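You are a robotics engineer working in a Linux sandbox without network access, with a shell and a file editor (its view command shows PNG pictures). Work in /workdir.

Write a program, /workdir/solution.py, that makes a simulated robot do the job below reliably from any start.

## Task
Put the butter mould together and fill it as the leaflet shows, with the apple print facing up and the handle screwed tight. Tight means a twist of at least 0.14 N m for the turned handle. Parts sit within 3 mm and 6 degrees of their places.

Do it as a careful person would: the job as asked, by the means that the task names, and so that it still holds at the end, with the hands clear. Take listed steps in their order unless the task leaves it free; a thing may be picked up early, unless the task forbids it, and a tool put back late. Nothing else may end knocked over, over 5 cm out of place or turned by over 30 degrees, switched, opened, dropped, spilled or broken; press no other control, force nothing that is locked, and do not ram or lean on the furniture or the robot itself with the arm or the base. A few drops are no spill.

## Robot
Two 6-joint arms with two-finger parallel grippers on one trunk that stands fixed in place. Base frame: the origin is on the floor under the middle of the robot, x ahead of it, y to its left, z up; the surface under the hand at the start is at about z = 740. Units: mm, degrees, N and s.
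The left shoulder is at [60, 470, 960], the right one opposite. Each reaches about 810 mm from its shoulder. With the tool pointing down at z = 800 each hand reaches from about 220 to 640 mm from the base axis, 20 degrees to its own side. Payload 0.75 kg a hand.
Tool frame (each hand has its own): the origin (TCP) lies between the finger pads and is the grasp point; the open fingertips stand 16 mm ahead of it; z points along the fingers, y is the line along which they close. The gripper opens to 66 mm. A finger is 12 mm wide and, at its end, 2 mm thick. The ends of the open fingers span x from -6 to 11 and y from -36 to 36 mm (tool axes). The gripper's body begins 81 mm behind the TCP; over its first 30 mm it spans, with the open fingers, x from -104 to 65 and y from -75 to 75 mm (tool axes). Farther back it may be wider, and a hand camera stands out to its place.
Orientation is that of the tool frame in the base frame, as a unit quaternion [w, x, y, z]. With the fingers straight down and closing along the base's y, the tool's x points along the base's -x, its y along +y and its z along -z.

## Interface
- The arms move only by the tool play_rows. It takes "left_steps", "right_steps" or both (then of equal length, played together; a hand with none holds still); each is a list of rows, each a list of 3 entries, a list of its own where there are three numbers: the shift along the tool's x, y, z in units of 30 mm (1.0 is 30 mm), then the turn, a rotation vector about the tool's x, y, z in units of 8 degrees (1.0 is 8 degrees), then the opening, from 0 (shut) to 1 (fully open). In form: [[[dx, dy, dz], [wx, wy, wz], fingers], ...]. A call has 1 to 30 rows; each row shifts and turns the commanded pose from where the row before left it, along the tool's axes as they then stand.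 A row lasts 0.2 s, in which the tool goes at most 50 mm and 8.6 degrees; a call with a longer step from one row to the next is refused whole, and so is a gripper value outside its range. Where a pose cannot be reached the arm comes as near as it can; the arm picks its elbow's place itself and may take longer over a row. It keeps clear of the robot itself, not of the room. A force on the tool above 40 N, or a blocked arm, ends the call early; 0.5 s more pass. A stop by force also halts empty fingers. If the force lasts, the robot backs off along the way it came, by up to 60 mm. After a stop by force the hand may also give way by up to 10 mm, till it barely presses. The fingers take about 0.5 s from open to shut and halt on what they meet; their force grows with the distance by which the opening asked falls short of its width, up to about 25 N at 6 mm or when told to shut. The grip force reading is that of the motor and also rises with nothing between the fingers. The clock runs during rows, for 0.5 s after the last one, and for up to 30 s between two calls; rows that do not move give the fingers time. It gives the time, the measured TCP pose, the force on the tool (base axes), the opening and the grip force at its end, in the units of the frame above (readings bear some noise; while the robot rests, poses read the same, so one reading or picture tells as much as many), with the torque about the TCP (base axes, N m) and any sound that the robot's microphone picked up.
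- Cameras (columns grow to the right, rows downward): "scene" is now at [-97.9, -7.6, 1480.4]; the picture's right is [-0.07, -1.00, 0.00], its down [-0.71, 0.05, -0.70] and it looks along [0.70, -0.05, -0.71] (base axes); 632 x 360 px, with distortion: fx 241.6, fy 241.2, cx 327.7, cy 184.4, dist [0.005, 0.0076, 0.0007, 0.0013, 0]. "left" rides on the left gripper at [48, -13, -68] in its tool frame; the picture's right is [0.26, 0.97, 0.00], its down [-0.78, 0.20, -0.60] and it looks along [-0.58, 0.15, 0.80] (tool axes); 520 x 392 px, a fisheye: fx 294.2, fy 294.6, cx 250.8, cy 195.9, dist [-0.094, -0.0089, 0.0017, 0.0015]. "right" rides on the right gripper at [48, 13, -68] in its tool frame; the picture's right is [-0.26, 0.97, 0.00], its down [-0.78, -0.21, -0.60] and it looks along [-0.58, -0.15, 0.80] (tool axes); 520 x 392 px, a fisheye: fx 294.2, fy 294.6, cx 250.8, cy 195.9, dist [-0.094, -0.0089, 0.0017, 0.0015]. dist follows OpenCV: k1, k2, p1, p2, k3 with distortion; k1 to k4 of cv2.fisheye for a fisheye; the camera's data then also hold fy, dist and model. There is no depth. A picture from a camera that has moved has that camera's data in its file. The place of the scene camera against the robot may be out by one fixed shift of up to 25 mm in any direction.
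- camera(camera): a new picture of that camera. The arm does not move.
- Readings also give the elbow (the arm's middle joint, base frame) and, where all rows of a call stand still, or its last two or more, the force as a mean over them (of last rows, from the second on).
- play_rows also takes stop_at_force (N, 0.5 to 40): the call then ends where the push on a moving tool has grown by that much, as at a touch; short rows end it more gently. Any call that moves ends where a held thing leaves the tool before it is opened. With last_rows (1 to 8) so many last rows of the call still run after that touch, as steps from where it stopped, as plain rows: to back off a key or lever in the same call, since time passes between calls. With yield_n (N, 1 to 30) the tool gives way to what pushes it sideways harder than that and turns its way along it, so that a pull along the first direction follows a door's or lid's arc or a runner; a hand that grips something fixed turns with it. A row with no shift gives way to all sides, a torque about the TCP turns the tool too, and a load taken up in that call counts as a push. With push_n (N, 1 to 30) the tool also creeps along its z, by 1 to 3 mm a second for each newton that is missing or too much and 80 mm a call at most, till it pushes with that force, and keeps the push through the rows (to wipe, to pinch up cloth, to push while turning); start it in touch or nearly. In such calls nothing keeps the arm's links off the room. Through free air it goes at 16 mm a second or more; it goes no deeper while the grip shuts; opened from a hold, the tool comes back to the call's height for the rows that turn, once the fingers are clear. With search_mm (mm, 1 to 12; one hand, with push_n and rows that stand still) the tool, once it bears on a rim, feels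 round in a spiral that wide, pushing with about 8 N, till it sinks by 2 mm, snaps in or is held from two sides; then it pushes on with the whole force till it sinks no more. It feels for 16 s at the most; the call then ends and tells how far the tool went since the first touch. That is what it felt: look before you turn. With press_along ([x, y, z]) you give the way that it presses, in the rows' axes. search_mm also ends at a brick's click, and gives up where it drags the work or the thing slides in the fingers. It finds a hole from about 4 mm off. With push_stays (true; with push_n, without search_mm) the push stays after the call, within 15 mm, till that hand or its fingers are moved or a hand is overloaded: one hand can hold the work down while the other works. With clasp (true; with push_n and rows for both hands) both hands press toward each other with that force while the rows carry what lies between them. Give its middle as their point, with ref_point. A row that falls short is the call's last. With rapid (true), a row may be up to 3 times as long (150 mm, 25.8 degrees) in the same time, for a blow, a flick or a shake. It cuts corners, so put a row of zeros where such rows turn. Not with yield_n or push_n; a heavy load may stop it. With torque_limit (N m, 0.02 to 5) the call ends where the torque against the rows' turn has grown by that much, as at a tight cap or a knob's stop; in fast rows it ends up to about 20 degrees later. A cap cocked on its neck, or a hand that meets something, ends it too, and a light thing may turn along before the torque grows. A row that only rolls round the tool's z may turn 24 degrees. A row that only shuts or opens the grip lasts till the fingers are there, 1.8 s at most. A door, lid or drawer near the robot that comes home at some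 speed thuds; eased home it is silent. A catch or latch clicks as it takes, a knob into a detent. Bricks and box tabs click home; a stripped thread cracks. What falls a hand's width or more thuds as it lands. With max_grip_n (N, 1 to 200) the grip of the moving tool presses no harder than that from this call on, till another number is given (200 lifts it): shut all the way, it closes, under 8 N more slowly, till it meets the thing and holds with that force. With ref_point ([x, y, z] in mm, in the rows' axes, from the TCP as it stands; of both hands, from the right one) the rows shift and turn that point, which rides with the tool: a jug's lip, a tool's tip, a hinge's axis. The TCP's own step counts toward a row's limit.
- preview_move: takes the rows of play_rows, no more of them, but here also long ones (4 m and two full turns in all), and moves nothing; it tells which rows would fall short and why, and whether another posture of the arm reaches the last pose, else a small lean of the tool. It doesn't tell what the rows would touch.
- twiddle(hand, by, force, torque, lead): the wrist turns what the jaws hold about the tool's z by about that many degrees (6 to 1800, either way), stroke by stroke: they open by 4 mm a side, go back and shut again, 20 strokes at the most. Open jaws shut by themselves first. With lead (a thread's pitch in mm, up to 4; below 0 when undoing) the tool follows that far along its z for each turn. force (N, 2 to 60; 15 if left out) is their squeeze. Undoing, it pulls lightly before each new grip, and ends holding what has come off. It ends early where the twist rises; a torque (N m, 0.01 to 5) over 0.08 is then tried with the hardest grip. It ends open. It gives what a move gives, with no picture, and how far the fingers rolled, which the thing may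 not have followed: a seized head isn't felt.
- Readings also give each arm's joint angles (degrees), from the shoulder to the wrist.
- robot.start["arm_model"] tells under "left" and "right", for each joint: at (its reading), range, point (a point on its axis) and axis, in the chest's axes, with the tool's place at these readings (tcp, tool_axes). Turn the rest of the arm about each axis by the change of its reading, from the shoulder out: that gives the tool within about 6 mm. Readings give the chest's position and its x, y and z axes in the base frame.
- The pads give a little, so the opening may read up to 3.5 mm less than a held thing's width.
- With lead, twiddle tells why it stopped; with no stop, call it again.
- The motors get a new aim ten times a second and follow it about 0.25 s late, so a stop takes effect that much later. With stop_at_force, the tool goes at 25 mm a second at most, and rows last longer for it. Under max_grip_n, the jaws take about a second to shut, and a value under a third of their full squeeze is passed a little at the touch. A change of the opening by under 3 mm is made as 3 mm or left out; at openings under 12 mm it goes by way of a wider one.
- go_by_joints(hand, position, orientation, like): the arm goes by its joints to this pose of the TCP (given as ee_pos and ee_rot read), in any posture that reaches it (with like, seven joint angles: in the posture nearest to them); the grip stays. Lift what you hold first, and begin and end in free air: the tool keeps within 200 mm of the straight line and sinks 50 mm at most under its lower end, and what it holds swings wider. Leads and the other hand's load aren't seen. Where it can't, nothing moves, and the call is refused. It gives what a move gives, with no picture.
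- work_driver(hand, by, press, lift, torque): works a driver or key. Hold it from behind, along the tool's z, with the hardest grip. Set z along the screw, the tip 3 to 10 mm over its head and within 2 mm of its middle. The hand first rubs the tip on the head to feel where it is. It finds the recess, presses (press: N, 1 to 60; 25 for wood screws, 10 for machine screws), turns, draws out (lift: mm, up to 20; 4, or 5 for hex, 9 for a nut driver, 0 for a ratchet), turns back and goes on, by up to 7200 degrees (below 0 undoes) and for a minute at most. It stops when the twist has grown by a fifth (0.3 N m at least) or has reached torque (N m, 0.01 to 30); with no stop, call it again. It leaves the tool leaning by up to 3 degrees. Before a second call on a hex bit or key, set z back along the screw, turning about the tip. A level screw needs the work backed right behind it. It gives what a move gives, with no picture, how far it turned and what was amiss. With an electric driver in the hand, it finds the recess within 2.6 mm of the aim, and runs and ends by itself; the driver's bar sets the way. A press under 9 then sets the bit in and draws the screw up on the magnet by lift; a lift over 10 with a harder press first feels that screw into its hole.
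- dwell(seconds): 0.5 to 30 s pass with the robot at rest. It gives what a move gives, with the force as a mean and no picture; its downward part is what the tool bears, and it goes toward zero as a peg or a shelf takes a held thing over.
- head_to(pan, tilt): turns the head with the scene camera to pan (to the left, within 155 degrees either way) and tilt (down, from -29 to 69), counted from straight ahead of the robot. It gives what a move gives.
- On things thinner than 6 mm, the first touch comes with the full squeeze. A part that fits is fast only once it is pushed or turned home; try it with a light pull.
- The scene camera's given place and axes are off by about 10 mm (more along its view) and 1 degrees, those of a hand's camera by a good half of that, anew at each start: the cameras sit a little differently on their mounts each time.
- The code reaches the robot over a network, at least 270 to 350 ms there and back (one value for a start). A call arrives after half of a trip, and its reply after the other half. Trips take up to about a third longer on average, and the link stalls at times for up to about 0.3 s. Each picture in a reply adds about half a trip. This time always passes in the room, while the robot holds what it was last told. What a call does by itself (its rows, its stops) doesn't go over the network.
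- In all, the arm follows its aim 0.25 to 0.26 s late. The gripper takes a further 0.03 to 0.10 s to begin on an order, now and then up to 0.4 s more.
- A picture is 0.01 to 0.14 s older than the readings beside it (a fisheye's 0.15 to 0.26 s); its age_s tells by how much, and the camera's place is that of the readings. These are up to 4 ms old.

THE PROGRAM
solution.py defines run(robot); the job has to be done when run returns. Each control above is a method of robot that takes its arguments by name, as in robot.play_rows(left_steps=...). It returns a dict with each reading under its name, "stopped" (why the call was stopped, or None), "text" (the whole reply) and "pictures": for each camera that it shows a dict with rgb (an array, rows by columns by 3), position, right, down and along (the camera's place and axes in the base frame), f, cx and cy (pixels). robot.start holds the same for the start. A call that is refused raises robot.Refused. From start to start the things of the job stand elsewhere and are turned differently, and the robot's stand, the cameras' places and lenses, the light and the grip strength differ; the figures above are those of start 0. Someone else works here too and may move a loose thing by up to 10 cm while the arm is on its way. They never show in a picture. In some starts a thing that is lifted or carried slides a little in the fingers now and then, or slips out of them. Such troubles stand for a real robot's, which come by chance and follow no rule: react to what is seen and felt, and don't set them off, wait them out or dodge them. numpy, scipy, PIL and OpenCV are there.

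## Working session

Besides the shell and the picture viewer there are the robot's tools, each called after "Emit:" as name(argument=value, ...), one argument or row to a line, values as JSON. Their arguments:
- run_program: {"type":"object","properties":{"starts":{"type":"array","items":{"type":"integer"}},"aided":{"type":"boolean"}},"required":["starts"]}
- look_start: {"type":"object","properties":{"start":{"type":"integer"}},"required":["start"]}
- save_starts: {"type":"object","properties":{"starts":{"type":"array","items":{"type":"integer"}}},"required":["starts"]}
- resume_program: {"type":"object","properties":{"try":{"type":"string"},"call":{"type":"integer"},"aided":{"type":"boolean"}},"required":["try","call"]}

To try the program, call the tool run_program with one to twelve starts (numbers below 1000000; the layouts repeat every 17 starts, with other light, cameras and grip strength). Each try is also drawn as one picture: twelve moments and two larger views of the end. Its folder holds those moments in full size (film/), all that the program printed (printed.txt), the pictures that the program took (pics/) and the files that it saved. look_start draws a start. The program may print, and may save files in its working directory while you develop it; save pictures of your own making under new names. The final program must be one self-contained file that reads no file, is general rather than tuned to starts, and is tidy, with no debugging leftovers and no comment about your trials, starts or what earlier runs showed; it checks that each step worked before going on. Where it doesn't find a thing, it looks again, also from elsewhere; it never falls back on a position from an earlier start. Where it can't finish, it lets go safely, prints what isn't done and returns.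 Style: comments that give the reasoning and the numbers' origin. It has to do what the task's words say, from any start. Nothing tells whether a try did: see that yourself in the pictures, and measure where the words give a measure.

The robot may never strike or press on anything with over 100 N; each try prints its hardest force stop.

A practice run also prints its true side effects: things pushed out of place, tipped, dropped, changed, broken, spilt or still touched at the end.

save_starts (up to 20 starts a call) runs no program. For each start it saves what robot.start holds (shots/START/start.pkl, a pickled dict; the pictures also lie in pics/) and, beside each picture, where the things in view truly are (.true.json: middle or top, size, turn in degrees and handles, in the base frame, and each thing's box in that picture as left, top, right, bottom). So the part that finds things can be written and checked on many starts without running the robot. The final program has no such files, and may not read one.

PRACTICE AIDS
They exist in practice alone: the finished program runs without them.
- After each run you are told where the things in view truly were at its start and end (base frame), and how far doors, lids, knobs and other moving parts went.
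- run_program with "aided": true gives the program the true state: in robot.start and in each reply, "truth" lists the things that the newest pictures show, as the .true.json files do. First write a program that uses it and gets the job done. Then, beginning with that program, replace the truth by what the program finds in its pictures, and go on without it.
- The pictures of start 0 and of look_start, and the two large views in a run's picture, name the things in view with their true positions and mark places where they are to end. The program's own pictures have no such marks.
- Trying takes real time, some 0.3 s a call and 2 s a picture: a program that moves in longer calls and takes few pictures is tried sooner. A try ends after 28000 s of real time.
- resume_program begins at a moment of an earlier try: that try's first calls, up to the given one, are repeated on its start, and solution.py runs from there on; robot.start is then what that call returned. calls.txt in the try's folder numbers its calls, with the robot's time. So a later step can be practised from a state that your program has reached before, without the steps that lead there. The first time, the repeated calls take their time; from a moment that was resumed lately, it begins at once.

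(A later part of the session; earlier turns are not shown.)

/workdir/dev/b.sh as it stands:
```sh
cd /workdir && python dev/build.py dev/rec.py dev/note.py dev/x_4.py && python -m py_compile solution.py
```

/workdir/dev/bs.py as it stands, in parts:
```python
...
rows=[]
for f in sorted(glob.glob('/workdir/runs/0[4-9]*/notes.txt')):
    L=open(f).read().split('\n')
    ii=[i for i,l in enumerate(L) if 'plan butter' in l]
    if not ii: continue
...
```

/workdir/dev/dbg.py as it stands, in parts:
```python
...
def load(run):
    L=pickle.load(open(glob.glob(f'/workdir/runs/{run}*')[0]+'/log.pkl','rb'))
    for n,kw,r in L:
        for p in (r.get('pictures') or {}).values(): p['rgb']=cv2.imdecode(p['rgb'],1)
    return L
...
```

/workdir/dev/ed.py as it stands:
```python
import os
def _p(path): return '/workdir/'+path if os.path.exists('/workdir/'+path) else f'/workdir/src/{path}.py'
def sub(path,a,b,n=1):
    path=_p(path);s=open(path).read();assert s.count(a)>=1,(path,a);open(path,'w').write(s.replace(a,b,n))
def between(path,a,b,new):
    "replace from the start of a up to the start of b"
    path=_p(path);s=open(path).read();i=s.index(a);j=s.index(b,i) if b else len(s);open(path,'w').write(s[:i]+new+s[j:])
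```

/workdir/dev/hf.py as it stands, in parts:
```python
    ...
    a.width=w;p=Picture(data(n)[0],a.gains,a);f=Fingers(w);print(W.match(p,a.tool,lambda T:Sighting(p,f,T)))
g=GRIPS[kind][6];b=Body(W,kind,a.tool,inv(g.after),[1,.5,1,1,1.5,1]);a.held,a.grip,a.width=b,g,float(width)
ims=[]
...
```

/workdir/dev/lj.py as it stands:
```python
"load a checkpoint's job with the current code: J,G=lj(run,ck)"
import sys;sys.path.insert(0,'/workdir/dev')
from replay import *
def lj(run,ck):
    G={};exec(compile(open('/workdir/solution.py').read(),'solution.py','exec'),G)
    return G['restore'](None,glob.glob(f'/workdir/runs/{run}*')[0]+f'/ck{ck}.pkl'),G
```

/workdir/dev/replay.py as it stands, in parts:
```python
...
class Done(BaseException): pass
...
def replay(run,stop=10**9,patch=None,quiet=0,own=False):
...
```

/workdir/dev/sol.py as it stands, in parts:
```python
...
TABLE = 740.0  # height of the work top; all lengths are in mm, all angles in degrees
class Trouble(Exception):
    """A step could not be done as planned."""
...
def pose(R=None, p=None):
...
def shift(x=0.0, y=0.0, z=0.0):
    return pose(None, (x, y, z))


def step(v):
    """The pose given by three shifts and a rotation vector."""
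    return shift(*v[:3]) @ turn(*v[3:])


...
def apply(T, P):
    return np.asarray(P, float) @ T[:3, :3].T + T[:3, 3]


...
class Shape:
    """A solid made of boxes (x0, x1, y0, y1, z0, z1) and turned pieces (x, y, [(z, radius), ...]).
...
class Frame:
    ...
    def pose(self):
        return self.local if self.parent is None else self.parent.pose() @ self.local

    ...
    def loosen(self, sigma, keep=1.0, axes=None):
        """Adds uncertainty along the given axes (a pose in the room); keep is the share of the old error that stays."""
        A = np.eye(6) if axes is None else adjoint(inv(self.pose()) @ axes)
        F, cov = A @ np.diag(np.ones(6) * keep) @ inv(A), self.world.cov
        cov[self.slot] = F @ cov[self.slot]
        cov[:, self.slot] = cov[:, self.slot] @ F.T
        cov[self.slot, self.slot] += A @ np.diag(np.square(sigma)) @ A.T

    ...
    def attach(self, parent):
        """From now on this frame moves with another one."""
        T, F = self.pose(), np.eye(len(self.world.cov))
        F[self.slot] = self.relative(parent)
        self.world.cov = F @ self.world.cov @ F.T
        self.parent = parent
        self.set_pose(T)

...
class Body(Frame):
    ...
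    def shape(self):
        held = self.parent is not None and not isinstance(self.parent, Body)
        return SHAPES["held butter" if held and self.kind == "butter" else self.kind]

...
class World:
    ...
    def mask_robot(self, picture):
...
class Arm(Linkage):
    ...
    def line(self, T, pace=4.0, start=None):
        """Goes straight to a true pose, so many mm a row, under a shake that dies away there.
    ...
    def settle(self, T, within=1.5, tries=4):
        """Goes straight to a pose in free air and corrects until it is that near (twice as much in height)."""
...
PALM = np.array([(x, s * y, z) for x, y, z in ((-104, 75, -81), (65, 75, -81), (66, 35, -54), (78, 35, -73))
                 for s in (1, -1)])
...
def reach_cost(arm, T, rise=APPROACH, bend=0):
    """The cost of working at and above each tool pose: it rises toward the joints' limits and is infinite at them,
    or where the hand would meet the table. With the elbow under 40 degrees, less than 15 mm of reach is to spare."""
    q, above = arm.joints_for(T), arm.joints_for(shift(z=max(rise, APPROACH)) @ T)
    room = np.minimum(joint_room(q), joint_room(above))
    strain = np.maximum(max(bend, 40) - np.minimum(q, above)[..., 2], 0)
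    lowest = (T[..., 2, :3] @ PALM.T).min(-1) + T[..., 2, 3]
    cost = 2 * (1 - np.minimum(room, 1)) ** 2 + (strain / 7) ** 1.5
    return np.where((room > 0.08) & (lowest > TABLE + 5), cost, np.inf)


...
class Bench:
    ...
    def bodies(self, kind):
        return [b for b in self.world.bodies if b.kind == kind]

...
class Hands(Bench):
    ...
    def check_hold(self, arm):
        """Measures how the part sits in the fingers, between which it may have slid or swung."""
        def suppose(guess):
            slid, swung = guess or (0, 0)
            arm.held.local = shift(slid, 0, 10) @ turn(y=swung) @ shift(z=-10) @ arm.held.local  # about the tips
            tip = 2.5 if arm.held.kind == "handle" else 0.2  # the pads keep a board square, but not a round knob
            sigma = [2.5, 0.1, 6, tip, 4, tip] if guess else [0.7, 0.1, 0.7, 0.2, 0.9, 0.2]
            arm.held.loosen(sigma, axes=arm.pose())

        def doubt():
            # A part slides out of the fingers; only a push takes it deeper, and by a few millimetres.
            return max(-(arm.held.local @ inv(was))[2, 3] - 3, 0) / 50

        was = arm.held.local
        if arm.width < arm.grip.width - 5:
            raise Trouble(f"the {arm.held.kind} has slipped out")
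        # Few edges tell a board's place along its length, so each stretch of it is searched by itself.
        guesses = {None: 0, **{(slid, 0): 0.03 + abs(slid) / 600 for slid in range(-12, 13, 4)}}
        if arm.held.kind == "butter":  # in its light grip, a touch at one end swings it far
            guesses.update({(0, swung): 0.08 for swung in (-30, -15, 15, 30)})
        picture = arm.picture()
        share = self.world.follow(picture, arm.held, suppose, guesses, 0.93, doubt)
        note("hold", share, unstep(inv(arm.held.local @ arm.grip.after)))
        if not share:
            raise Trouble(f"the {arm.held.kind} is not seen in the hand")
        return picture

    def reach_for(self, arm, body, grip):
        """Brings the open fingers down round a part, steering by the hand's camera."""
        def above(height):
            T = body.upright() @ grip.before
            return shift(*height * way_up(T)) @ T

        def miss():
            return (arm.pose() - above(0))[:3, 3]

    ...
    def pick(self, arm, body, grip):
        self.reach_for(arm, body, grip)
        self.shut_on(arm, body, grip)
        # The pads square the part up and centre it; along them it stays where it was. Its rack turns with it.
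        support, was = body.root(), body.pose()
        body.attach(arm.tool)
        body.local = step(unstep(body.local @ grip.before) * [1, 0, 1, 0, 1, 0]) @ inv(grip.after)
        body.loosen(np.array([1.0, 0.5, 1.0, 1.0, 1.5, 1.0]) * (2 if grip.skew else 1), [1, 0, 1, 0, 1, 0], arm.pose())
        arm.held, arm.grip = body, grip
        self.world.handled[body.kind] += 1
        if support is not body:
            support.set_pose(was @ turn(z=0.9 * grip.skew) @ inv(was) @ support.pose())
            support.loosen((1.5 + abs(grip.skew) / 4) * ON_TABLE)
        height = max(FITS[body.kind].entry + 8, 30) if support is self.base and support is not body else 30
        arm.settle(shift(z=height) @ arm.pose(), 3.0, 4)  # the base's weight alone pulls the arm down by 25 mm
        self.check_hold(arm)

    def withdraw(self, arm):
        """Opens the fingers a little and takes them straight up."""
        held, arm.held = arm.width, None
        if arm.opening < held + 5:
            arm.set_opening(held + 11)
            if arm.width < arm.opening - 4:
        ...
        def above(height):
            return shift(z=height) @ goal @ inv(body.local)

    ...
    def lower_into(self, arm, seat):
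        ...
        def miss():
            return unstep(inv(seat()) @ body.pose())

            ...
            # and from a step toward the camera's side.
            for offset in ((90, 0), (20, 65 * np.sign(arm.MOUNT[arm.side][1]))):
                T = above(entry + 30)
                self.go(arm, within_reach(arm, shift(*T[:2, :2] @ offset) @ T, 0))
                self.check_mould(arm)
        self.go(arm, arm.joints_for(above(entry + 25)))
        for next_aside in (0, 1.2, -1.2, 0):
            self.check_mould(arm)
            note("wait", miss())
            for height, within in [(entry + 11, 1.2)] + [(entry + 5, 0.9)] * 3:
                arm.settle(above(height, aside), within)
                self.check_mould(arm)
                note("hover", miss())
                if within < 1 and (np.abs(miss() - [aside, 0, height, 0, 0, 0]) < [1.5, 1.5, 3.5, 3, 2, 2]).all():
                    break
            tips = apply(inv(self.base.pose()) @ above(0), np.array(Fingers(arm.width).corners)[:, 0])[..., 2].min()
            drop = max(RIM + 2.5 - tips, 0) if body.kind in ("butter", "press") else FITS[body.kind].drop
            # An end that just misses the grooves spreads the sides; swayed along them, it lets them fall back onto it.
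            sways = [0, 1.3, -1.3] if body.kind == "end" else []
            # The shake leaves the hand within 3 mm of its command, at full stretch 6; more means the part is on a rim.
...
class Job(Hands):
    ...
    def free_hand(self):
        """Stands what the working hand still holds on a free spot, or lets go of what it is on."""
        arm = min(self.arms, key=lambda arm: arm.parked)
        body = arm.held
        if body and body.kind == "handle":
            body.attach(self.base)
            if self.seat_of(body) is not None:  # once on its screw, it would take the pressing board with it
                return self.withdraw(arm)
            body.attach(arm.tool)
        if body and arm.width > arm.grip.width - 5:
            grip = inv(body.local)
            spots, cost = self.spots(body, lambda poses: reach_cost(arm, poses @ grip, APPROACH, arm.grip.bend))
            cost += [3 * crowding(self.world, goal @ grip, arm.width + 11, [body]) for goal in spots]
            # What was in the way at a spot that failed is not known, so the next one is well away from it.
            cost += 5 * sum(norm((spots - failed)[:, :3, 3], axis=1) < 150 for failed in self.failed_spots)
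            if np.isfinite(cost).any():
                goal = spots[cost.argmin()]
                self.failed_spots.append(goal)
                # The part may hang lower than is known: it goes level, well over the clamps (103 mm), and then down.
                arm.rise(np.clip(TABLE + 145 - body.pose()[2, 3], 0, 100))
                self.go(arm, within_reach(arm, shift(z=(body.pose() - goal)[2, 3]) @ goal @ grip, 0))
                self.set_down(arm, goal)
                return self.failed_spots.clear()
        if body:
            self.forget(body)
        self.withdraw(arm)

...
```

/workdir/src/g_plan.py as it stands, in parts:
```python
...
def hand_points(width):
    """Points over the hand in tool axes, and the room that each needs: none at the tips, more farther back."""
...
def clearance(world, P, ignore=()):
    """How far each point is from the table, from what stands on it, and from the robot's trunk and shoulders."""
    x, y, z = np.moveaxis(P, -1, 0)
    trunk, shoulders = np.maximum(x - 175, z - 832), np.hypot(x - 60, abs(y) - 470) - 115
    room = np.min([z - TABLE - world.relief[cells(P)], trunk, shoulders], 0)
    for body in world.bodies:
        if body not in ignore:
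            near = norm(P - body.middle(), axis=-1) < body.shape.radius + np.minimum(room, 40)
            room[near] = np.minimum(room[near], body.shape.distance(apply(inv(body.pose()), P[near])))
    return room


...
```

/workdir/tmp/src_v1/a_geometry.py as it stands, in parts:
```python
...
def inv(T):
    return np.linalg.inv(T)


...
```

View /workdir/tmp/a.png

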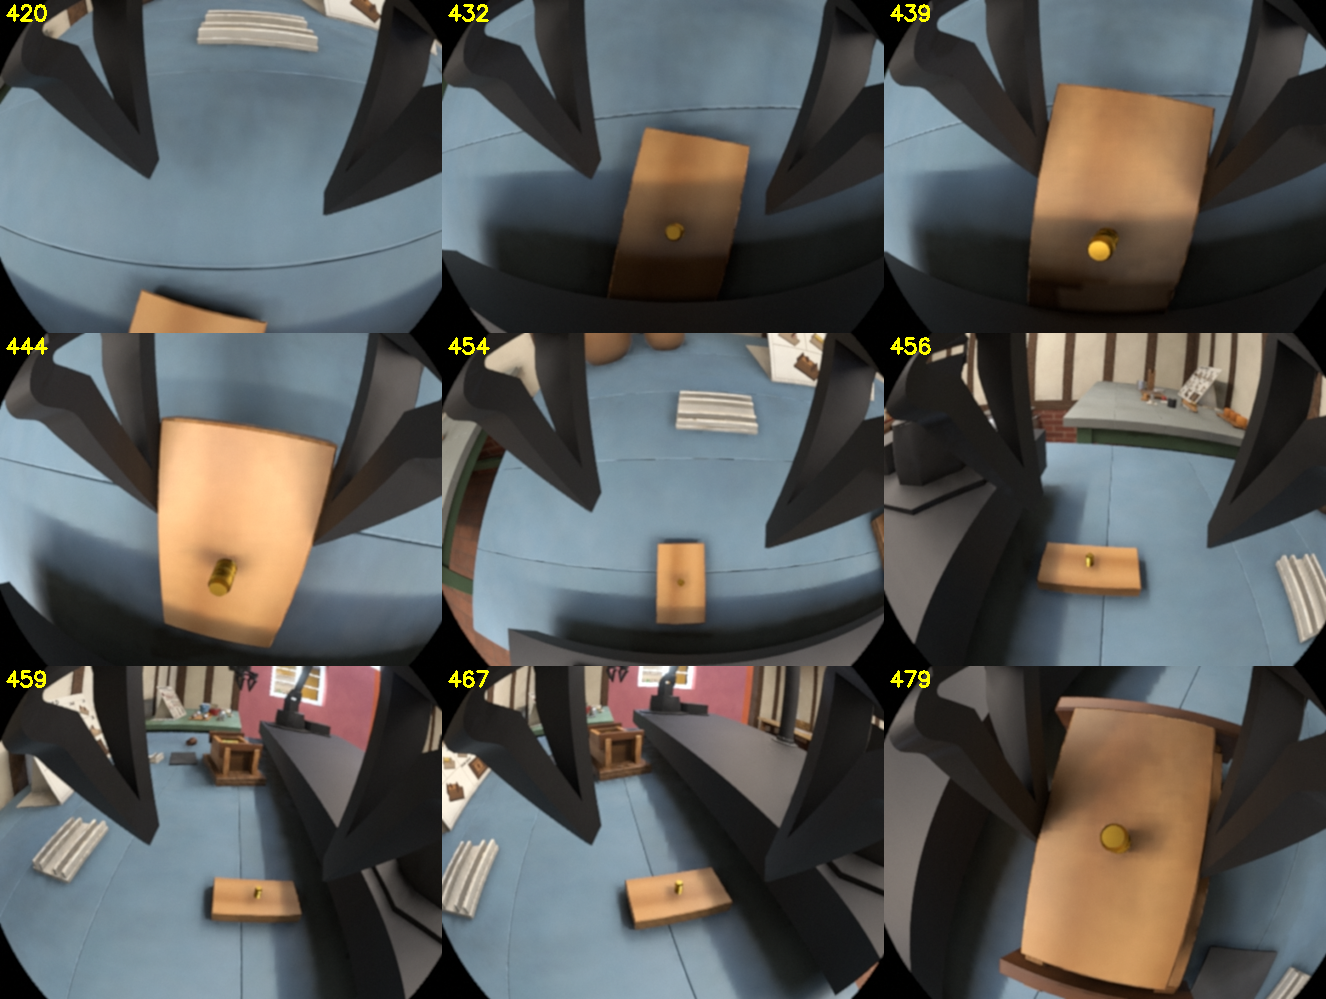

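```bash
cd /workdir; cp -r src tmp/src_bak11; sh dev/b.sh; cd dev; echo before; sed -i "s/g=GRIPS\[kind\]\[6\]/g=GRIPS[kind][int(sys.argv[6]) if len(sys.argv)>6 else 6]/" hf.py; python hf.py 063_start209 press left 55.8 439,439,444 1 | grep -v "tool in"; python - <<'EOF'
from ed import *
sub('h_job','''        if arm.held.kind == "butter":  # in its light grip, a touch at one end swings it far
            guesses.update({(0, swung): 0.08 for swung in (-30, -15, 15, 30)})
''','''        # A touch at one end swings a part far, most readily the butter in its light grip.
        guesses.update({(0, swung): 0.08 if arm.held.kind == "butter" else 0.2 for swung in (-30, -15, 15, 30)})
''')
sub('h_job','''        arm.settle(shift(z=height) @ arm.pose(), 3.0, 4)  # the base's weight alone pulls the arm down by 25 mm
''','''        arm.settle(shift(z=height) @ arm.pose(), 3.0, 4)  # the base's weight alone pulls the arm down by 25 mm
        # The trunk overhangs the table; what lay close to it is drawn 30 mm clear before it goes higher.
        points = apply(body.pose(), body.shape.points)
        out = TRUNK_FRONT + 30 - points[:, 0].min()
        points = np.vstack([points, apply(arm.pose(), hand_points(arm.width)[0])]) + [out, 0, 0]
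        if out > 5 and clearance(self.world, points, [body]).min() > 3:
            arm.line(shift(out) @ arm.pose())
''')
sub('g_plan','np.maximum(x - 175, z - 832)','np.maximum(x - TRUNK_FRONT, z - 832)')
EOF
sed -n 1,22p ../src/g_plan.py; cat replay.py rec.py
```

```text
before
0.9857142857142858
1.0
439   hold 0.76 [-20.9 0.1 -8.9 0.4 10.6 0.2]
439   hold 0.77 [-21.1 0.1 -8.8 0.4 10.9 0.2]
444   hold 0.85 [-24.5 0.1 -7.3 0.4 32.5 0.1]
# ------------------------------------------------------------------ planning

@functools.lru_cache(maxsize=64)
def hand_points(width):
    """Points over the hand in tool axes, and the room that each needs: none at the tips, more farther back."""
    # A board's corner could poke between a finger's edges, so there are three more lines down its back.
    lines = [np.hstack([c, np.linspace(c[:, 2], c[:, 3], 5, axis=1)[:, 1:-1]]) for c in Fingers(width).corners]
    fingers = [np.linspace(c[i], c[i + 1], n).reshape(-1, 3) for c in lines for i, n in ((0, 8), (1, 5))]
    body = [(x, y, z) for x in np.linspace(-104, 65, 9) for y in np.linspace(-75, 75, 8) for z in (-81, -130)
            if z == -81 or x in (-104, 65) or abs(y) == 75]
    camera = [(x, y, z) for x, z in ((45, -66), (66, -54), (78, -73)) for y in (-35, -12, 12, 35)]
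    P = np.vstack([*fingers, body, camera])
    return P, np.minimum(0.06 * norm(P[:, ::2] - [3.5, 16], axis=1), 6.0)


# The corners of the hand that can meet the table, and a hand as an obstacle to the other one.
PALM = np.array([(x, s * y, z) for x, y, z in ((-104, 75, -81), (65, 75, -81), (66, 35, -54), (78, 35, -73))
                 for s in (1, -1)])
HAND = Shape("dark", [(-104, 78, -78, 78, -230, -54), (-25, 22, -65, 65, -54, 16)])


def clearance(world, P, ignore=()):
"replay a logged run through the current solution.py: replay(run, hook)"
import sys;sys.path.insert(0,'/workdir/dev')
import dbg
from dbg import *
class Done(BaseException): pass
class Fake:
    class Refused(Exception): pass
    def __init__(s,L,stop): s.L=L;s.start=L[0][2];s.i=1;s.last=s.start;s.stop=stop
    def __getattr__(s,name):
        def g(**kw):
            if s.i>=len(s.L) or s.i>=s.stop: raise Done()
            if name=='camera':
                while s.L[s.i][0]!='camera': s.i+=1;print('skipped',s.i)
            elif s.L[s.i][0]=='camera': print('extra',s.i);return s.last
            r=s.L[s.i][2];s.i+=1
            if 'left_ee_pos' in r: s.last=r
            return r
        return g
def replay(run,stop=10**9,patch=None,quiet=0,own=False):
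    src=open(glob.glob(f'/workdir/runs/{run}*')[0]+'/solution.py' if own else '/workdir/solution.py').read()
    G={};exec(compile(src,'solution.py','exec'),G);F=Fake(load(run),stop)
    G['Recorder'].dump=lambda s:None
    n0=G['note'];G['note']=lambda *a:n0(*a) if F.i>quiet else None
    W0=G['World'].__init__
    def init(s): W0(s);G['WORLD']=s
    G['World'].__init__=init
    P0=G['Picture'].__init__;G['PICS']={}
    def pinit(s,*a,**k): P0(s,*a,**k);s.index=F.i;G['PICS']={**dict(list(G['PICS'].items())[-3:]),F.i:s}
    G['Picture'].__init__=pinit
    G['F']=F
    if patch: patch(G)
    try: G['run'](F)
    except Done: pass
    except G['Trouble'] as e: print('Trouble',e)
    return G
def trace(G,lo,hi,z=1.5):
    "print details of matches and draw overlays for pictures lo..hi"
    S=G['Sighting'];r0=S.refine;ims=G['IMS']=[]
    def refine(s,T,cov,x):
        r=r0(s,T,cov,x)
        if lo<=s.picture.index<=hi:
            kind=[k for k,v in G['SHAPES'].items() if v is s.shape]
            print('   ',s.picture.index,kind,'n',len(s.points),'view %.2f'%s.in_view,'x0',x,'x',r[0],'share %.2f col %.2f'%(r[3],s.colour_share(T@step(r[0]))))
        return r
    S.refine=refine
    o0=G['World'].observe
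    def observe(s,p,*a,**k):
        r=o0(s,p,*a,**k)
        if lo<=p.index<=hi:
            im=overlay(s,p,z);cv2.putText(im,str(p.index),(5,20),0,.6,(0,255,255),2);ims.append(im)
        return r
    G['World'].observe=observe
if __name__=='__main__':
    lo,hi=int(sys.argv[2]),int(sys.argv[3]);z=float(sys.argv[4]) if len(sys.argv)>4 else 1.5
    G=replay(sys.argv[1],hi+1,lambda G:trace(G,lo,hi,z),lo,own='own' in sys.argv)
    if G['IMS']: montage(G['IMS'],min(len(G['IMS']),2 if z>1.2 else 3))
import pickle as _pickle
def _packed(r):
    r=dict(r)
    if r.get('pictures'):
        r['pictures']={k:{**p,'rgb':cv2.imencode('.png',np.asarray(p['rgb']))[1]} for k,p in r['pictures'].items()}
    return r
class Recorder:
    def __init__(s,robot):
        s._r=robot;s.start=robot.start;s.Refused=robot.Refused;s.pack=dict if type(robot).__name__=='Fake' else _packed
        s.log=[('start',{},s.pack(robot.start))];s.truth=robot.start.get('truth')
    def __getattr__(s,name):
        f=getattr(s._r,name)
        def g(**kw):
            r=f(**kw);s.log.append((name,kw,s.pack(r)))
            if r.get('truth'): s.truth=r['truth']
            return r
        return g
    def dump(s):
        import resource
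        note('memory',resource.getrusage(0).ru_maxrss>>10)
        _pickle.dump(s.log,open('log.pkl','wb'))
```

```bash
cd /workdir/dev; python - <<'EOF'
from ed import *
sub('g_plan','''HAND = Shape("dark", [(-104, 78, -78, 78, -230, -54), (-25, 22, -65, 65, -54, 16)])
''','''HAND = Shape("dark", [(-104, 78, -78, 78, -230, -54), (-25, 22, -65, 65, -54, 16)])
TRUNK_FRONT = 175.0


def over_table(T):
    """How high the lowest corner of the hand's body is above the table, at each tool pose."""
    return (T[..., 2, :3] @ PALM.T).min(-1) + T[..., 2, 3] - TABLE
''')
sub('g_plan','''    lowest = (T[..., 2, :3] @ PALM.T).min(-1) + T[..., 2, 3]
''','')
sub('g_plan','(lowest > TABLE + 5)','(over_table(T) > 5)')
sub('h_job','''        def above(height):
            return shift(z=height) @ goal @ inv(body.local)
''','''        def above(height):
            # If the part has swung farther than the hand can follow, the table is left to turn it back.
            T = goal @ inv(body.local)
            return shift(z=height) @ (T if over_table(T) > -3 else goal @ arm.grip.after)
''')
sub('h_job','''            note("wait", miss())
''','''            note("wait", miss())
            if over_table(above(0)) < -3:
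                raise Trouble(f"the {body.kind} has swung too far in the fingers")
''')
sub('i_steps','''            grip = inv(body.local)
''','''            grip = inv(body.local) if over_table(shift(z=TABLE) @ inv(body.local)) > 5 else arm.grip.after
''')
EOF
sh b.sh; cat > sw.py <<'EOF'
"do the swing guesses ever win wrongly?  sw.py RUN.."
from replay import *
import io,contextlib,re
for run in sys.argv[1:]:
    N=open(glob.glob(f'/workdir/runs/{run}*')[0]+'/notes.txt').read().split('\n')
    old={int(l[1:].split(']')[0]):np.array(re.findall(r'\[([-\d\. ]+)\]',l.split(']',1)[1])[0].split(),float) for l in N if '] hold ' in l}
    res=[]
    def patch(G):
        def note(*a):
            if a[0]=='hold': res.append((G['F'].i-1,a[1],a[2]))
            if a[0]=='TROUBLE' and not any(l.startswith(f"[{G['F'].i-1}] TROUBLE") for l in N): raise Done()
        G['note']=note
    stop=[int(l[1:].split(']')[0]) for l in N if 'plan butter' in l][-1]
    with contextlib.redirect_stdout(io.StringIO()): G=replay(run,stop,patch)
    d=[(i,round(float(s),2),round(v[4]-old[i][4],1)) for i,s,v in res if i in old]
    print(run,'to',G['F'].i,'of',stop,len(d),'holds; differing:',[x for x in d if abs(x[2])>3],flush=True)
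EOF
export OMP_NUM_THREADS=1 OPENBLAS_NUM_THREADS=1; (timeout 560 python sw.py 052_start169 052_start170 052_start171 052_start172 > /tmp/s1 2>&1 &) ; timeout 560 python sw.py 052_start173 052_start174 052_start175 055_start204 > /tmp/s2 2>&1; cat /tmp/s1 /tmp/s2
```

```text
Traceback (most recent call last):
  File "/workdir/dev/sw.py", line 14, in <module>
    with contextlib.redirect_stdout(io.StringIO()): G=replay(run,stop,patch)
                                                      ~~~~~~^^^^^^^^^^^^^^^^
  File "/workdir/dev/replay.py", line 21, in replay
    G={};exec(compile(src,'solution.py','exec'),G);F=Fake(load(run),stop)
                                                          ~~~~^^^^^
  File "/workdir/dev/dbg.py", line 25, in load
    L=pickle.load(open(glob.glob(f'/workdir/runs/{run}*')[0]+'/log.pkl','rb'))
                  ~~~~^^^^^^^^^^^^^^^^^^^^^^^^^^^^^^^^^^^^^^^^^^^^^^^^^^^^^^^
FileNotFoundError: [Errno 2] No such file or directory: '/workdir/runs/052_start169/log.pkl'
Traceback (most recent call last):
  File "/workdir/dev/sw.py", line 14, in <module>
    with contextlib.redirect_stdout(io.StringIO()): G=replay(run,stop,patch)
                                                      ~~~~~~^^^^^^^^^^^^^^^^
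  File "/workdir/dev/replay.py", line 21, in replay
    G={};exec(compile(src,'solution.py','exec'),G);F=Fake(load(run),stop)
                                                          ~~~~^^^^^
  File "/workdir/dev/dbg.py", line 25, in load
    L=pickle.load(open(glob.glob(f'/workdir/runs/{run}*')[0]+'/log.pkl','rb'))
                  ~~~~^^^^^^^^^^^^^^^^^^^^^^^^^^^^^^^^^^^^^^^^^^^^^^^^^^^^^^^
FileNotFoundError: [Errno 2] No such file or directory: '/workdir/runs/052_start173/log.pkl'
```

```bash
cd /workdir/dev; ls ../runs/0[45]*/log.pkl | tail -8; cat > sw.py <<'EOF'
"do the swing guesses ever win wrongly?  sw.py RUN.."
from lj import *
import re,os
def vec(l): return np.array(re.findall(r'\[([-\d\. ]+)\]',l.split(']',1)[1])[0].split(),float)
for run in sys.argv[1:]:
    D=f'/workdir/runs/{run}/';N=[l for l in open(D+'notes.txt').read().split('\n') if l.startswith('[')]
    cams=[int(l.split()[0]) for l in open(D+'calls.txt') if 'camera' in l]
    files=sorted(f for f in glob.glob(D+'pics/*.png') if '/000_' not in f);assert len(cams)==len(files)
    F=dict(zip(cams,files));cur=None;n=0;bad=[]
    for l in N:
        i=int(l[1:].split(']')[0]);w=l.split()
        if w[1]=='plan' and w[3]!='inf' and os.path.exists(D+f'ck{i}.pkl'):
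            J,G=lj(run,i);W=J.world;a=J.arms[w[4]=='right'];after=step(vec(l));b=J.bodies(w[2])[0]
            W.bodies=[b];b.attach(a.tool);b.lean=0;b.local=inv(after);b.loosen([1,.5,1,1,1.5,1],0,a.pose())
            a.held,a.grip=b,G['Grip'](after,after,0,0);cur=w[2];got=[];G['note']=lambda *x:got.append(x);first=True
        elif w[1] in('nearer','TROUBLE','seated'): cur=None
        elif cur and w[1]=='gripped': a.width=float(w[2])
        elif cur and w[1]=='hold':
            if first: b.local=inv(step(vec(l)))@inv(after);first=False
            d=json.load(open(F[i][:-3]+'json'));d['rgb']=cv2.imread(F[i])[...,::-1]
            p=G['Picture'](d,a.gains,a);W.mask_robot(p);a.picture=lambda:p
            try: J.check_hold(a)
            except G['Trouble']: pass
            n+=1
            if abs(got[-1][2][4]-vec(l)[4])>4: bad.append((i,cur,w[2],round(got[-1][1],2),vec(l)[4],round(got[-1][2][4],1)))
    print(run,n,bad,flush=True)
EOF
export OMP_NUM_THREADS=1 OPENBLAS_NUM_THREADS=1; (timeout 560 python sw.py 052_start169 052_start170 052_start171 052_start172 052_start176 052_start177 > /tmp/s1 2>&1 &) ; timeout 560 python sw.py 052_start173 052_start174 052_start175 055_start204 055_start200 052_start181 052_start167 > /tmp/s2 2>&1; cat /tmp/s1 /tmp/s2
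```

```text
../runs/047_start149/log.pkl
../runs/047_start150/log.pkl
../runs/050_start164/log.pkl
../runs/051_start164/log.pkl
../runs/052_start167/log.pkl
../runs/055_start200/log.pkl
../runs/055_start204/log.pkl
../runs/058_start147/log.pkl
Traceback (most recent call last):
  File "/workdir/dev/sw.py", line 8, in <module>
    files=sorted(f for f in glob.glob(D+'pics/*.png') if '/000_' not in f);assert len(cams)==len(files)
                                                                                  ^^^^^^^^^^^^^^^^^^^^^
AssertionError
Traceback (most recent call last):
  File "/workdir/dev/sw.py", line 8, in <module>
    files=sorted(f for f in glob.glob(D+'pics/*.png') if '/000_' not in f);assert len(cams)==len(files)
                                                                                  ^^^^^^^^^^^^^^^^^^^^^
AssertionError
```

```bash
cd /workdir/dev; ls ../runs/052_start169/pics | wc -l; ls ../runs/0[45]*/log.pkl | wc -l;  ls -d ../runs/047*; df -h /workdir | tail -1; python - <<'EOF'
from ed import *
between('dev/sw.py',"    cams=","    for l in N:","    L=pickle.load(open(D+'log.pkl','rb'));cur=None;n=0;bad=[]\n")
sub('dev/sw.py',"d=json.load(open(F[i][:-3]+'json'));d['rgb']=cv2.imread(F[i])[...,::-1]","d=dict(L[i][2]['pictures'][a.side]);d['rgb']=cv2.imdecode(d['rgb'],1)")
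EOF
R=($(ls ../runs/047*/log.pkl | cut -d/ -f3) 050_start164 052_start167 055_start200 055_start204); h=$((${#R[@]}/2))
export OMP_NUM_THREADS=1 OPENBLAS_NUM_THREADS=1; (timeout 560 python sw.py ${R[@]:0:$h} > /tmp/s1 2>&1 &) ; timeout 560 python sw.py ${R[@]:$h} > /tmp/s2 2>&1; cat /tmp/s1 /tmp/s2
```

```text
0
20
../runs/047_start145
../runs/047_start146
../runs/047_start147
../runs/047_start148
../runs/047_start149
../runs/047_start150
../runs/047_start152
../runs/047_start153
../runs/047_start154
../runs/047_start155
../runs/047_start168
/dev/vda        252G  6.6G   75G   9% /
047_start149 54 []
047_start150 58 []
Traceback (most recent call last):
  File "/workdir/dev/sw.py", line 18, in <module>
    d=dict(L[i][2]['pictures'][a.side]);d['rgb']=cv2.imdecode(d['rgb'],1)
           ~^^^
IndexError: list index out of range
052_start167 54 []
055_start200 58 [(312, 'end', '0.74', np.float64(0.71), np.float64(-2.4), np.float64(4.9))]
055_start204 51 []ls: cannot access '../runs/052_start169/pics': No such file or directory
```

```bash
cd /workdir/dev; sh b.sh; python kin.py 2>&1 | grep -E "done|TROUBLE|LOOP|Error" | awk '{print $1}' | sort | uniq -c
```

```text
     17 done
```

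Emit:
run_program(
  starts=[209,213],
)

```text
start 209: the program ran to its end; ended at 333 s after 124 calls; force stops 0; side effects: none; picture: runs/064_start209/film.png
truly, at the start (base frame, mm): mould base middle [434.0, 87.0, 756.0], turned 129.0 degrees; apple print board middle [656.0, 431.0, 746.0], turned 88.0 degrees; grooved side middle [533.0, 359.0, 786.0], turned -95.0 degrees; end board middle [541.0, -102.0, 781.0], turned -7.0 degrees; mould clamp middle [725.0, -333.0, 759.0], turned -173.0 degrees; grooved side middle [589.0, 354.0, 786.0], turned 85.0 degrees; end board middle [592.0, -108.0, 781.0], turned -7.0 degrees; mould clamp middle [586.0, -230.0, 759.0], turned 153.0 degrees; butter block middle [440.0, -175.0, 769.0], turned -142.0 degrees; pressing board middle [305.0, 395.0, 755.0], turned -15.0 degrees; turned handle middle [457.0, -315.0, 757.0], turned 68.0 degrees; butter slate middle [452.0, -131.0, 743.0], turned -79.0 degrees; long rack middle [561.0, 356.0, 750.0], turned -95.0 degrees; short rack middle [566.0, -105.0, 750.0], turned -97.0 degrees
truly, at the end (base frame, mm): mould base middle [434.0, 87.0, 756.0], turned 129.0 degrees; apple print board middle [656.0, 431.0, 746.0], turned 88.0 degrees; grooved side middle [533.0, 359.0, 786.0], turned -95.0 degrees; end board middle [541.0, -102.0, 781.0], turned -7.0 degrees; mould clamp middle [725.0, -333.0, 759.0], turned -173.0 degrees; grooved side middle [589.0, 354.0, 786.0], turned 85.0 degrees; end board middle [592.0, -108.0, 781.0], turned -7.0 degrees; mould clamp middle [586.0, -230.0, 759.0], turned 153.0 degrees; butter block middle [440.0, -175.0, 769.0], turned -142.0 degrees; pressing board middle [305.0, 395.0, 755.0], turned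 -15.0 degrees; turned handle middle [457.0, -315.0, 757.0], turned 68.0 degrees
Stopped: not to be found: print. Not done: the print is not in place; the side is not in place; the end is not in place; the clamp is not in place; the butter is not in place; the press is not in place; the handle is not in place; the handle is not tight.

start 213: the program ran to its end; ended at 1809 s after 519 calls; force stops 0; side effects: none; picture: runs/064_start213/film.png
truly, at the start (base frame, mm): mould base middle [552.0, 60.0, 756.0], turned -87.0 degrees; apple print board middle [287.0, 219.0, 746.0], turned -94.0 degrees; grooved side middle [502.0, 346.0, 786.0], turned -123.0 degrees; end board middle [610.0, -139.0, 781.0], turned -11.0 degrees; mould clamp middle [395.0, -377.0, 759.0], turned -128.0 degrees; grooved side middle [549.0, 315.0, 786.0], turned 57.0 degrees; end board middle [661.0, -148.0, 781.0], turned -11.0 degrees; mould clamp middle [742.0, -282.0, 759.0], turned -42.0 degrees; butter block middle [409.0, 129.0, 762.0], turned -58.0 degrees; pressing board middle [287.0, 436.0, 755.0], turned 30.0 degrees; turned handle middle [548.0, -133.0, 757.0], turned -123.0 degrees; butter slate middle [445.0, -170.0, 743.0], turned -90.0 degrees; short rack middle [635.0, -144.0, 750.0], turned -101.0 degrees
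truly, at the end (base frame, mm): mould base middle [335.0, -6.0, 756.0], turned -45.0 degrees; grooved side middle [361.0, 19.0, 792.0], turned 134.0 degrees; end board middle [375.0, -47.0, 797.0], turned -46.0 degrees; mould clamp middle [387.0, -59.0, 824.0], turned -46.0 degrees; grooved side middle [309.0, -31.0, 792.0], turned -46.0 degrees; end board middle [295.0, 34.0, 797.0], turned -46.0 degrees; mould clamp middle [283.0, 47.0, 824.0], turned -46.0 degrees; pressing board middle [335.0, -6.0, 835.0], turned 132.0 degrees; turned handle middle [335.0, -6.0, 857.0], turned -35.0 degrees
[172] AGAIN side [-1.7 0.6 4.0 -0.0 2.8 -0.0]
The mould is put together and filled, and its handle is tight.
```

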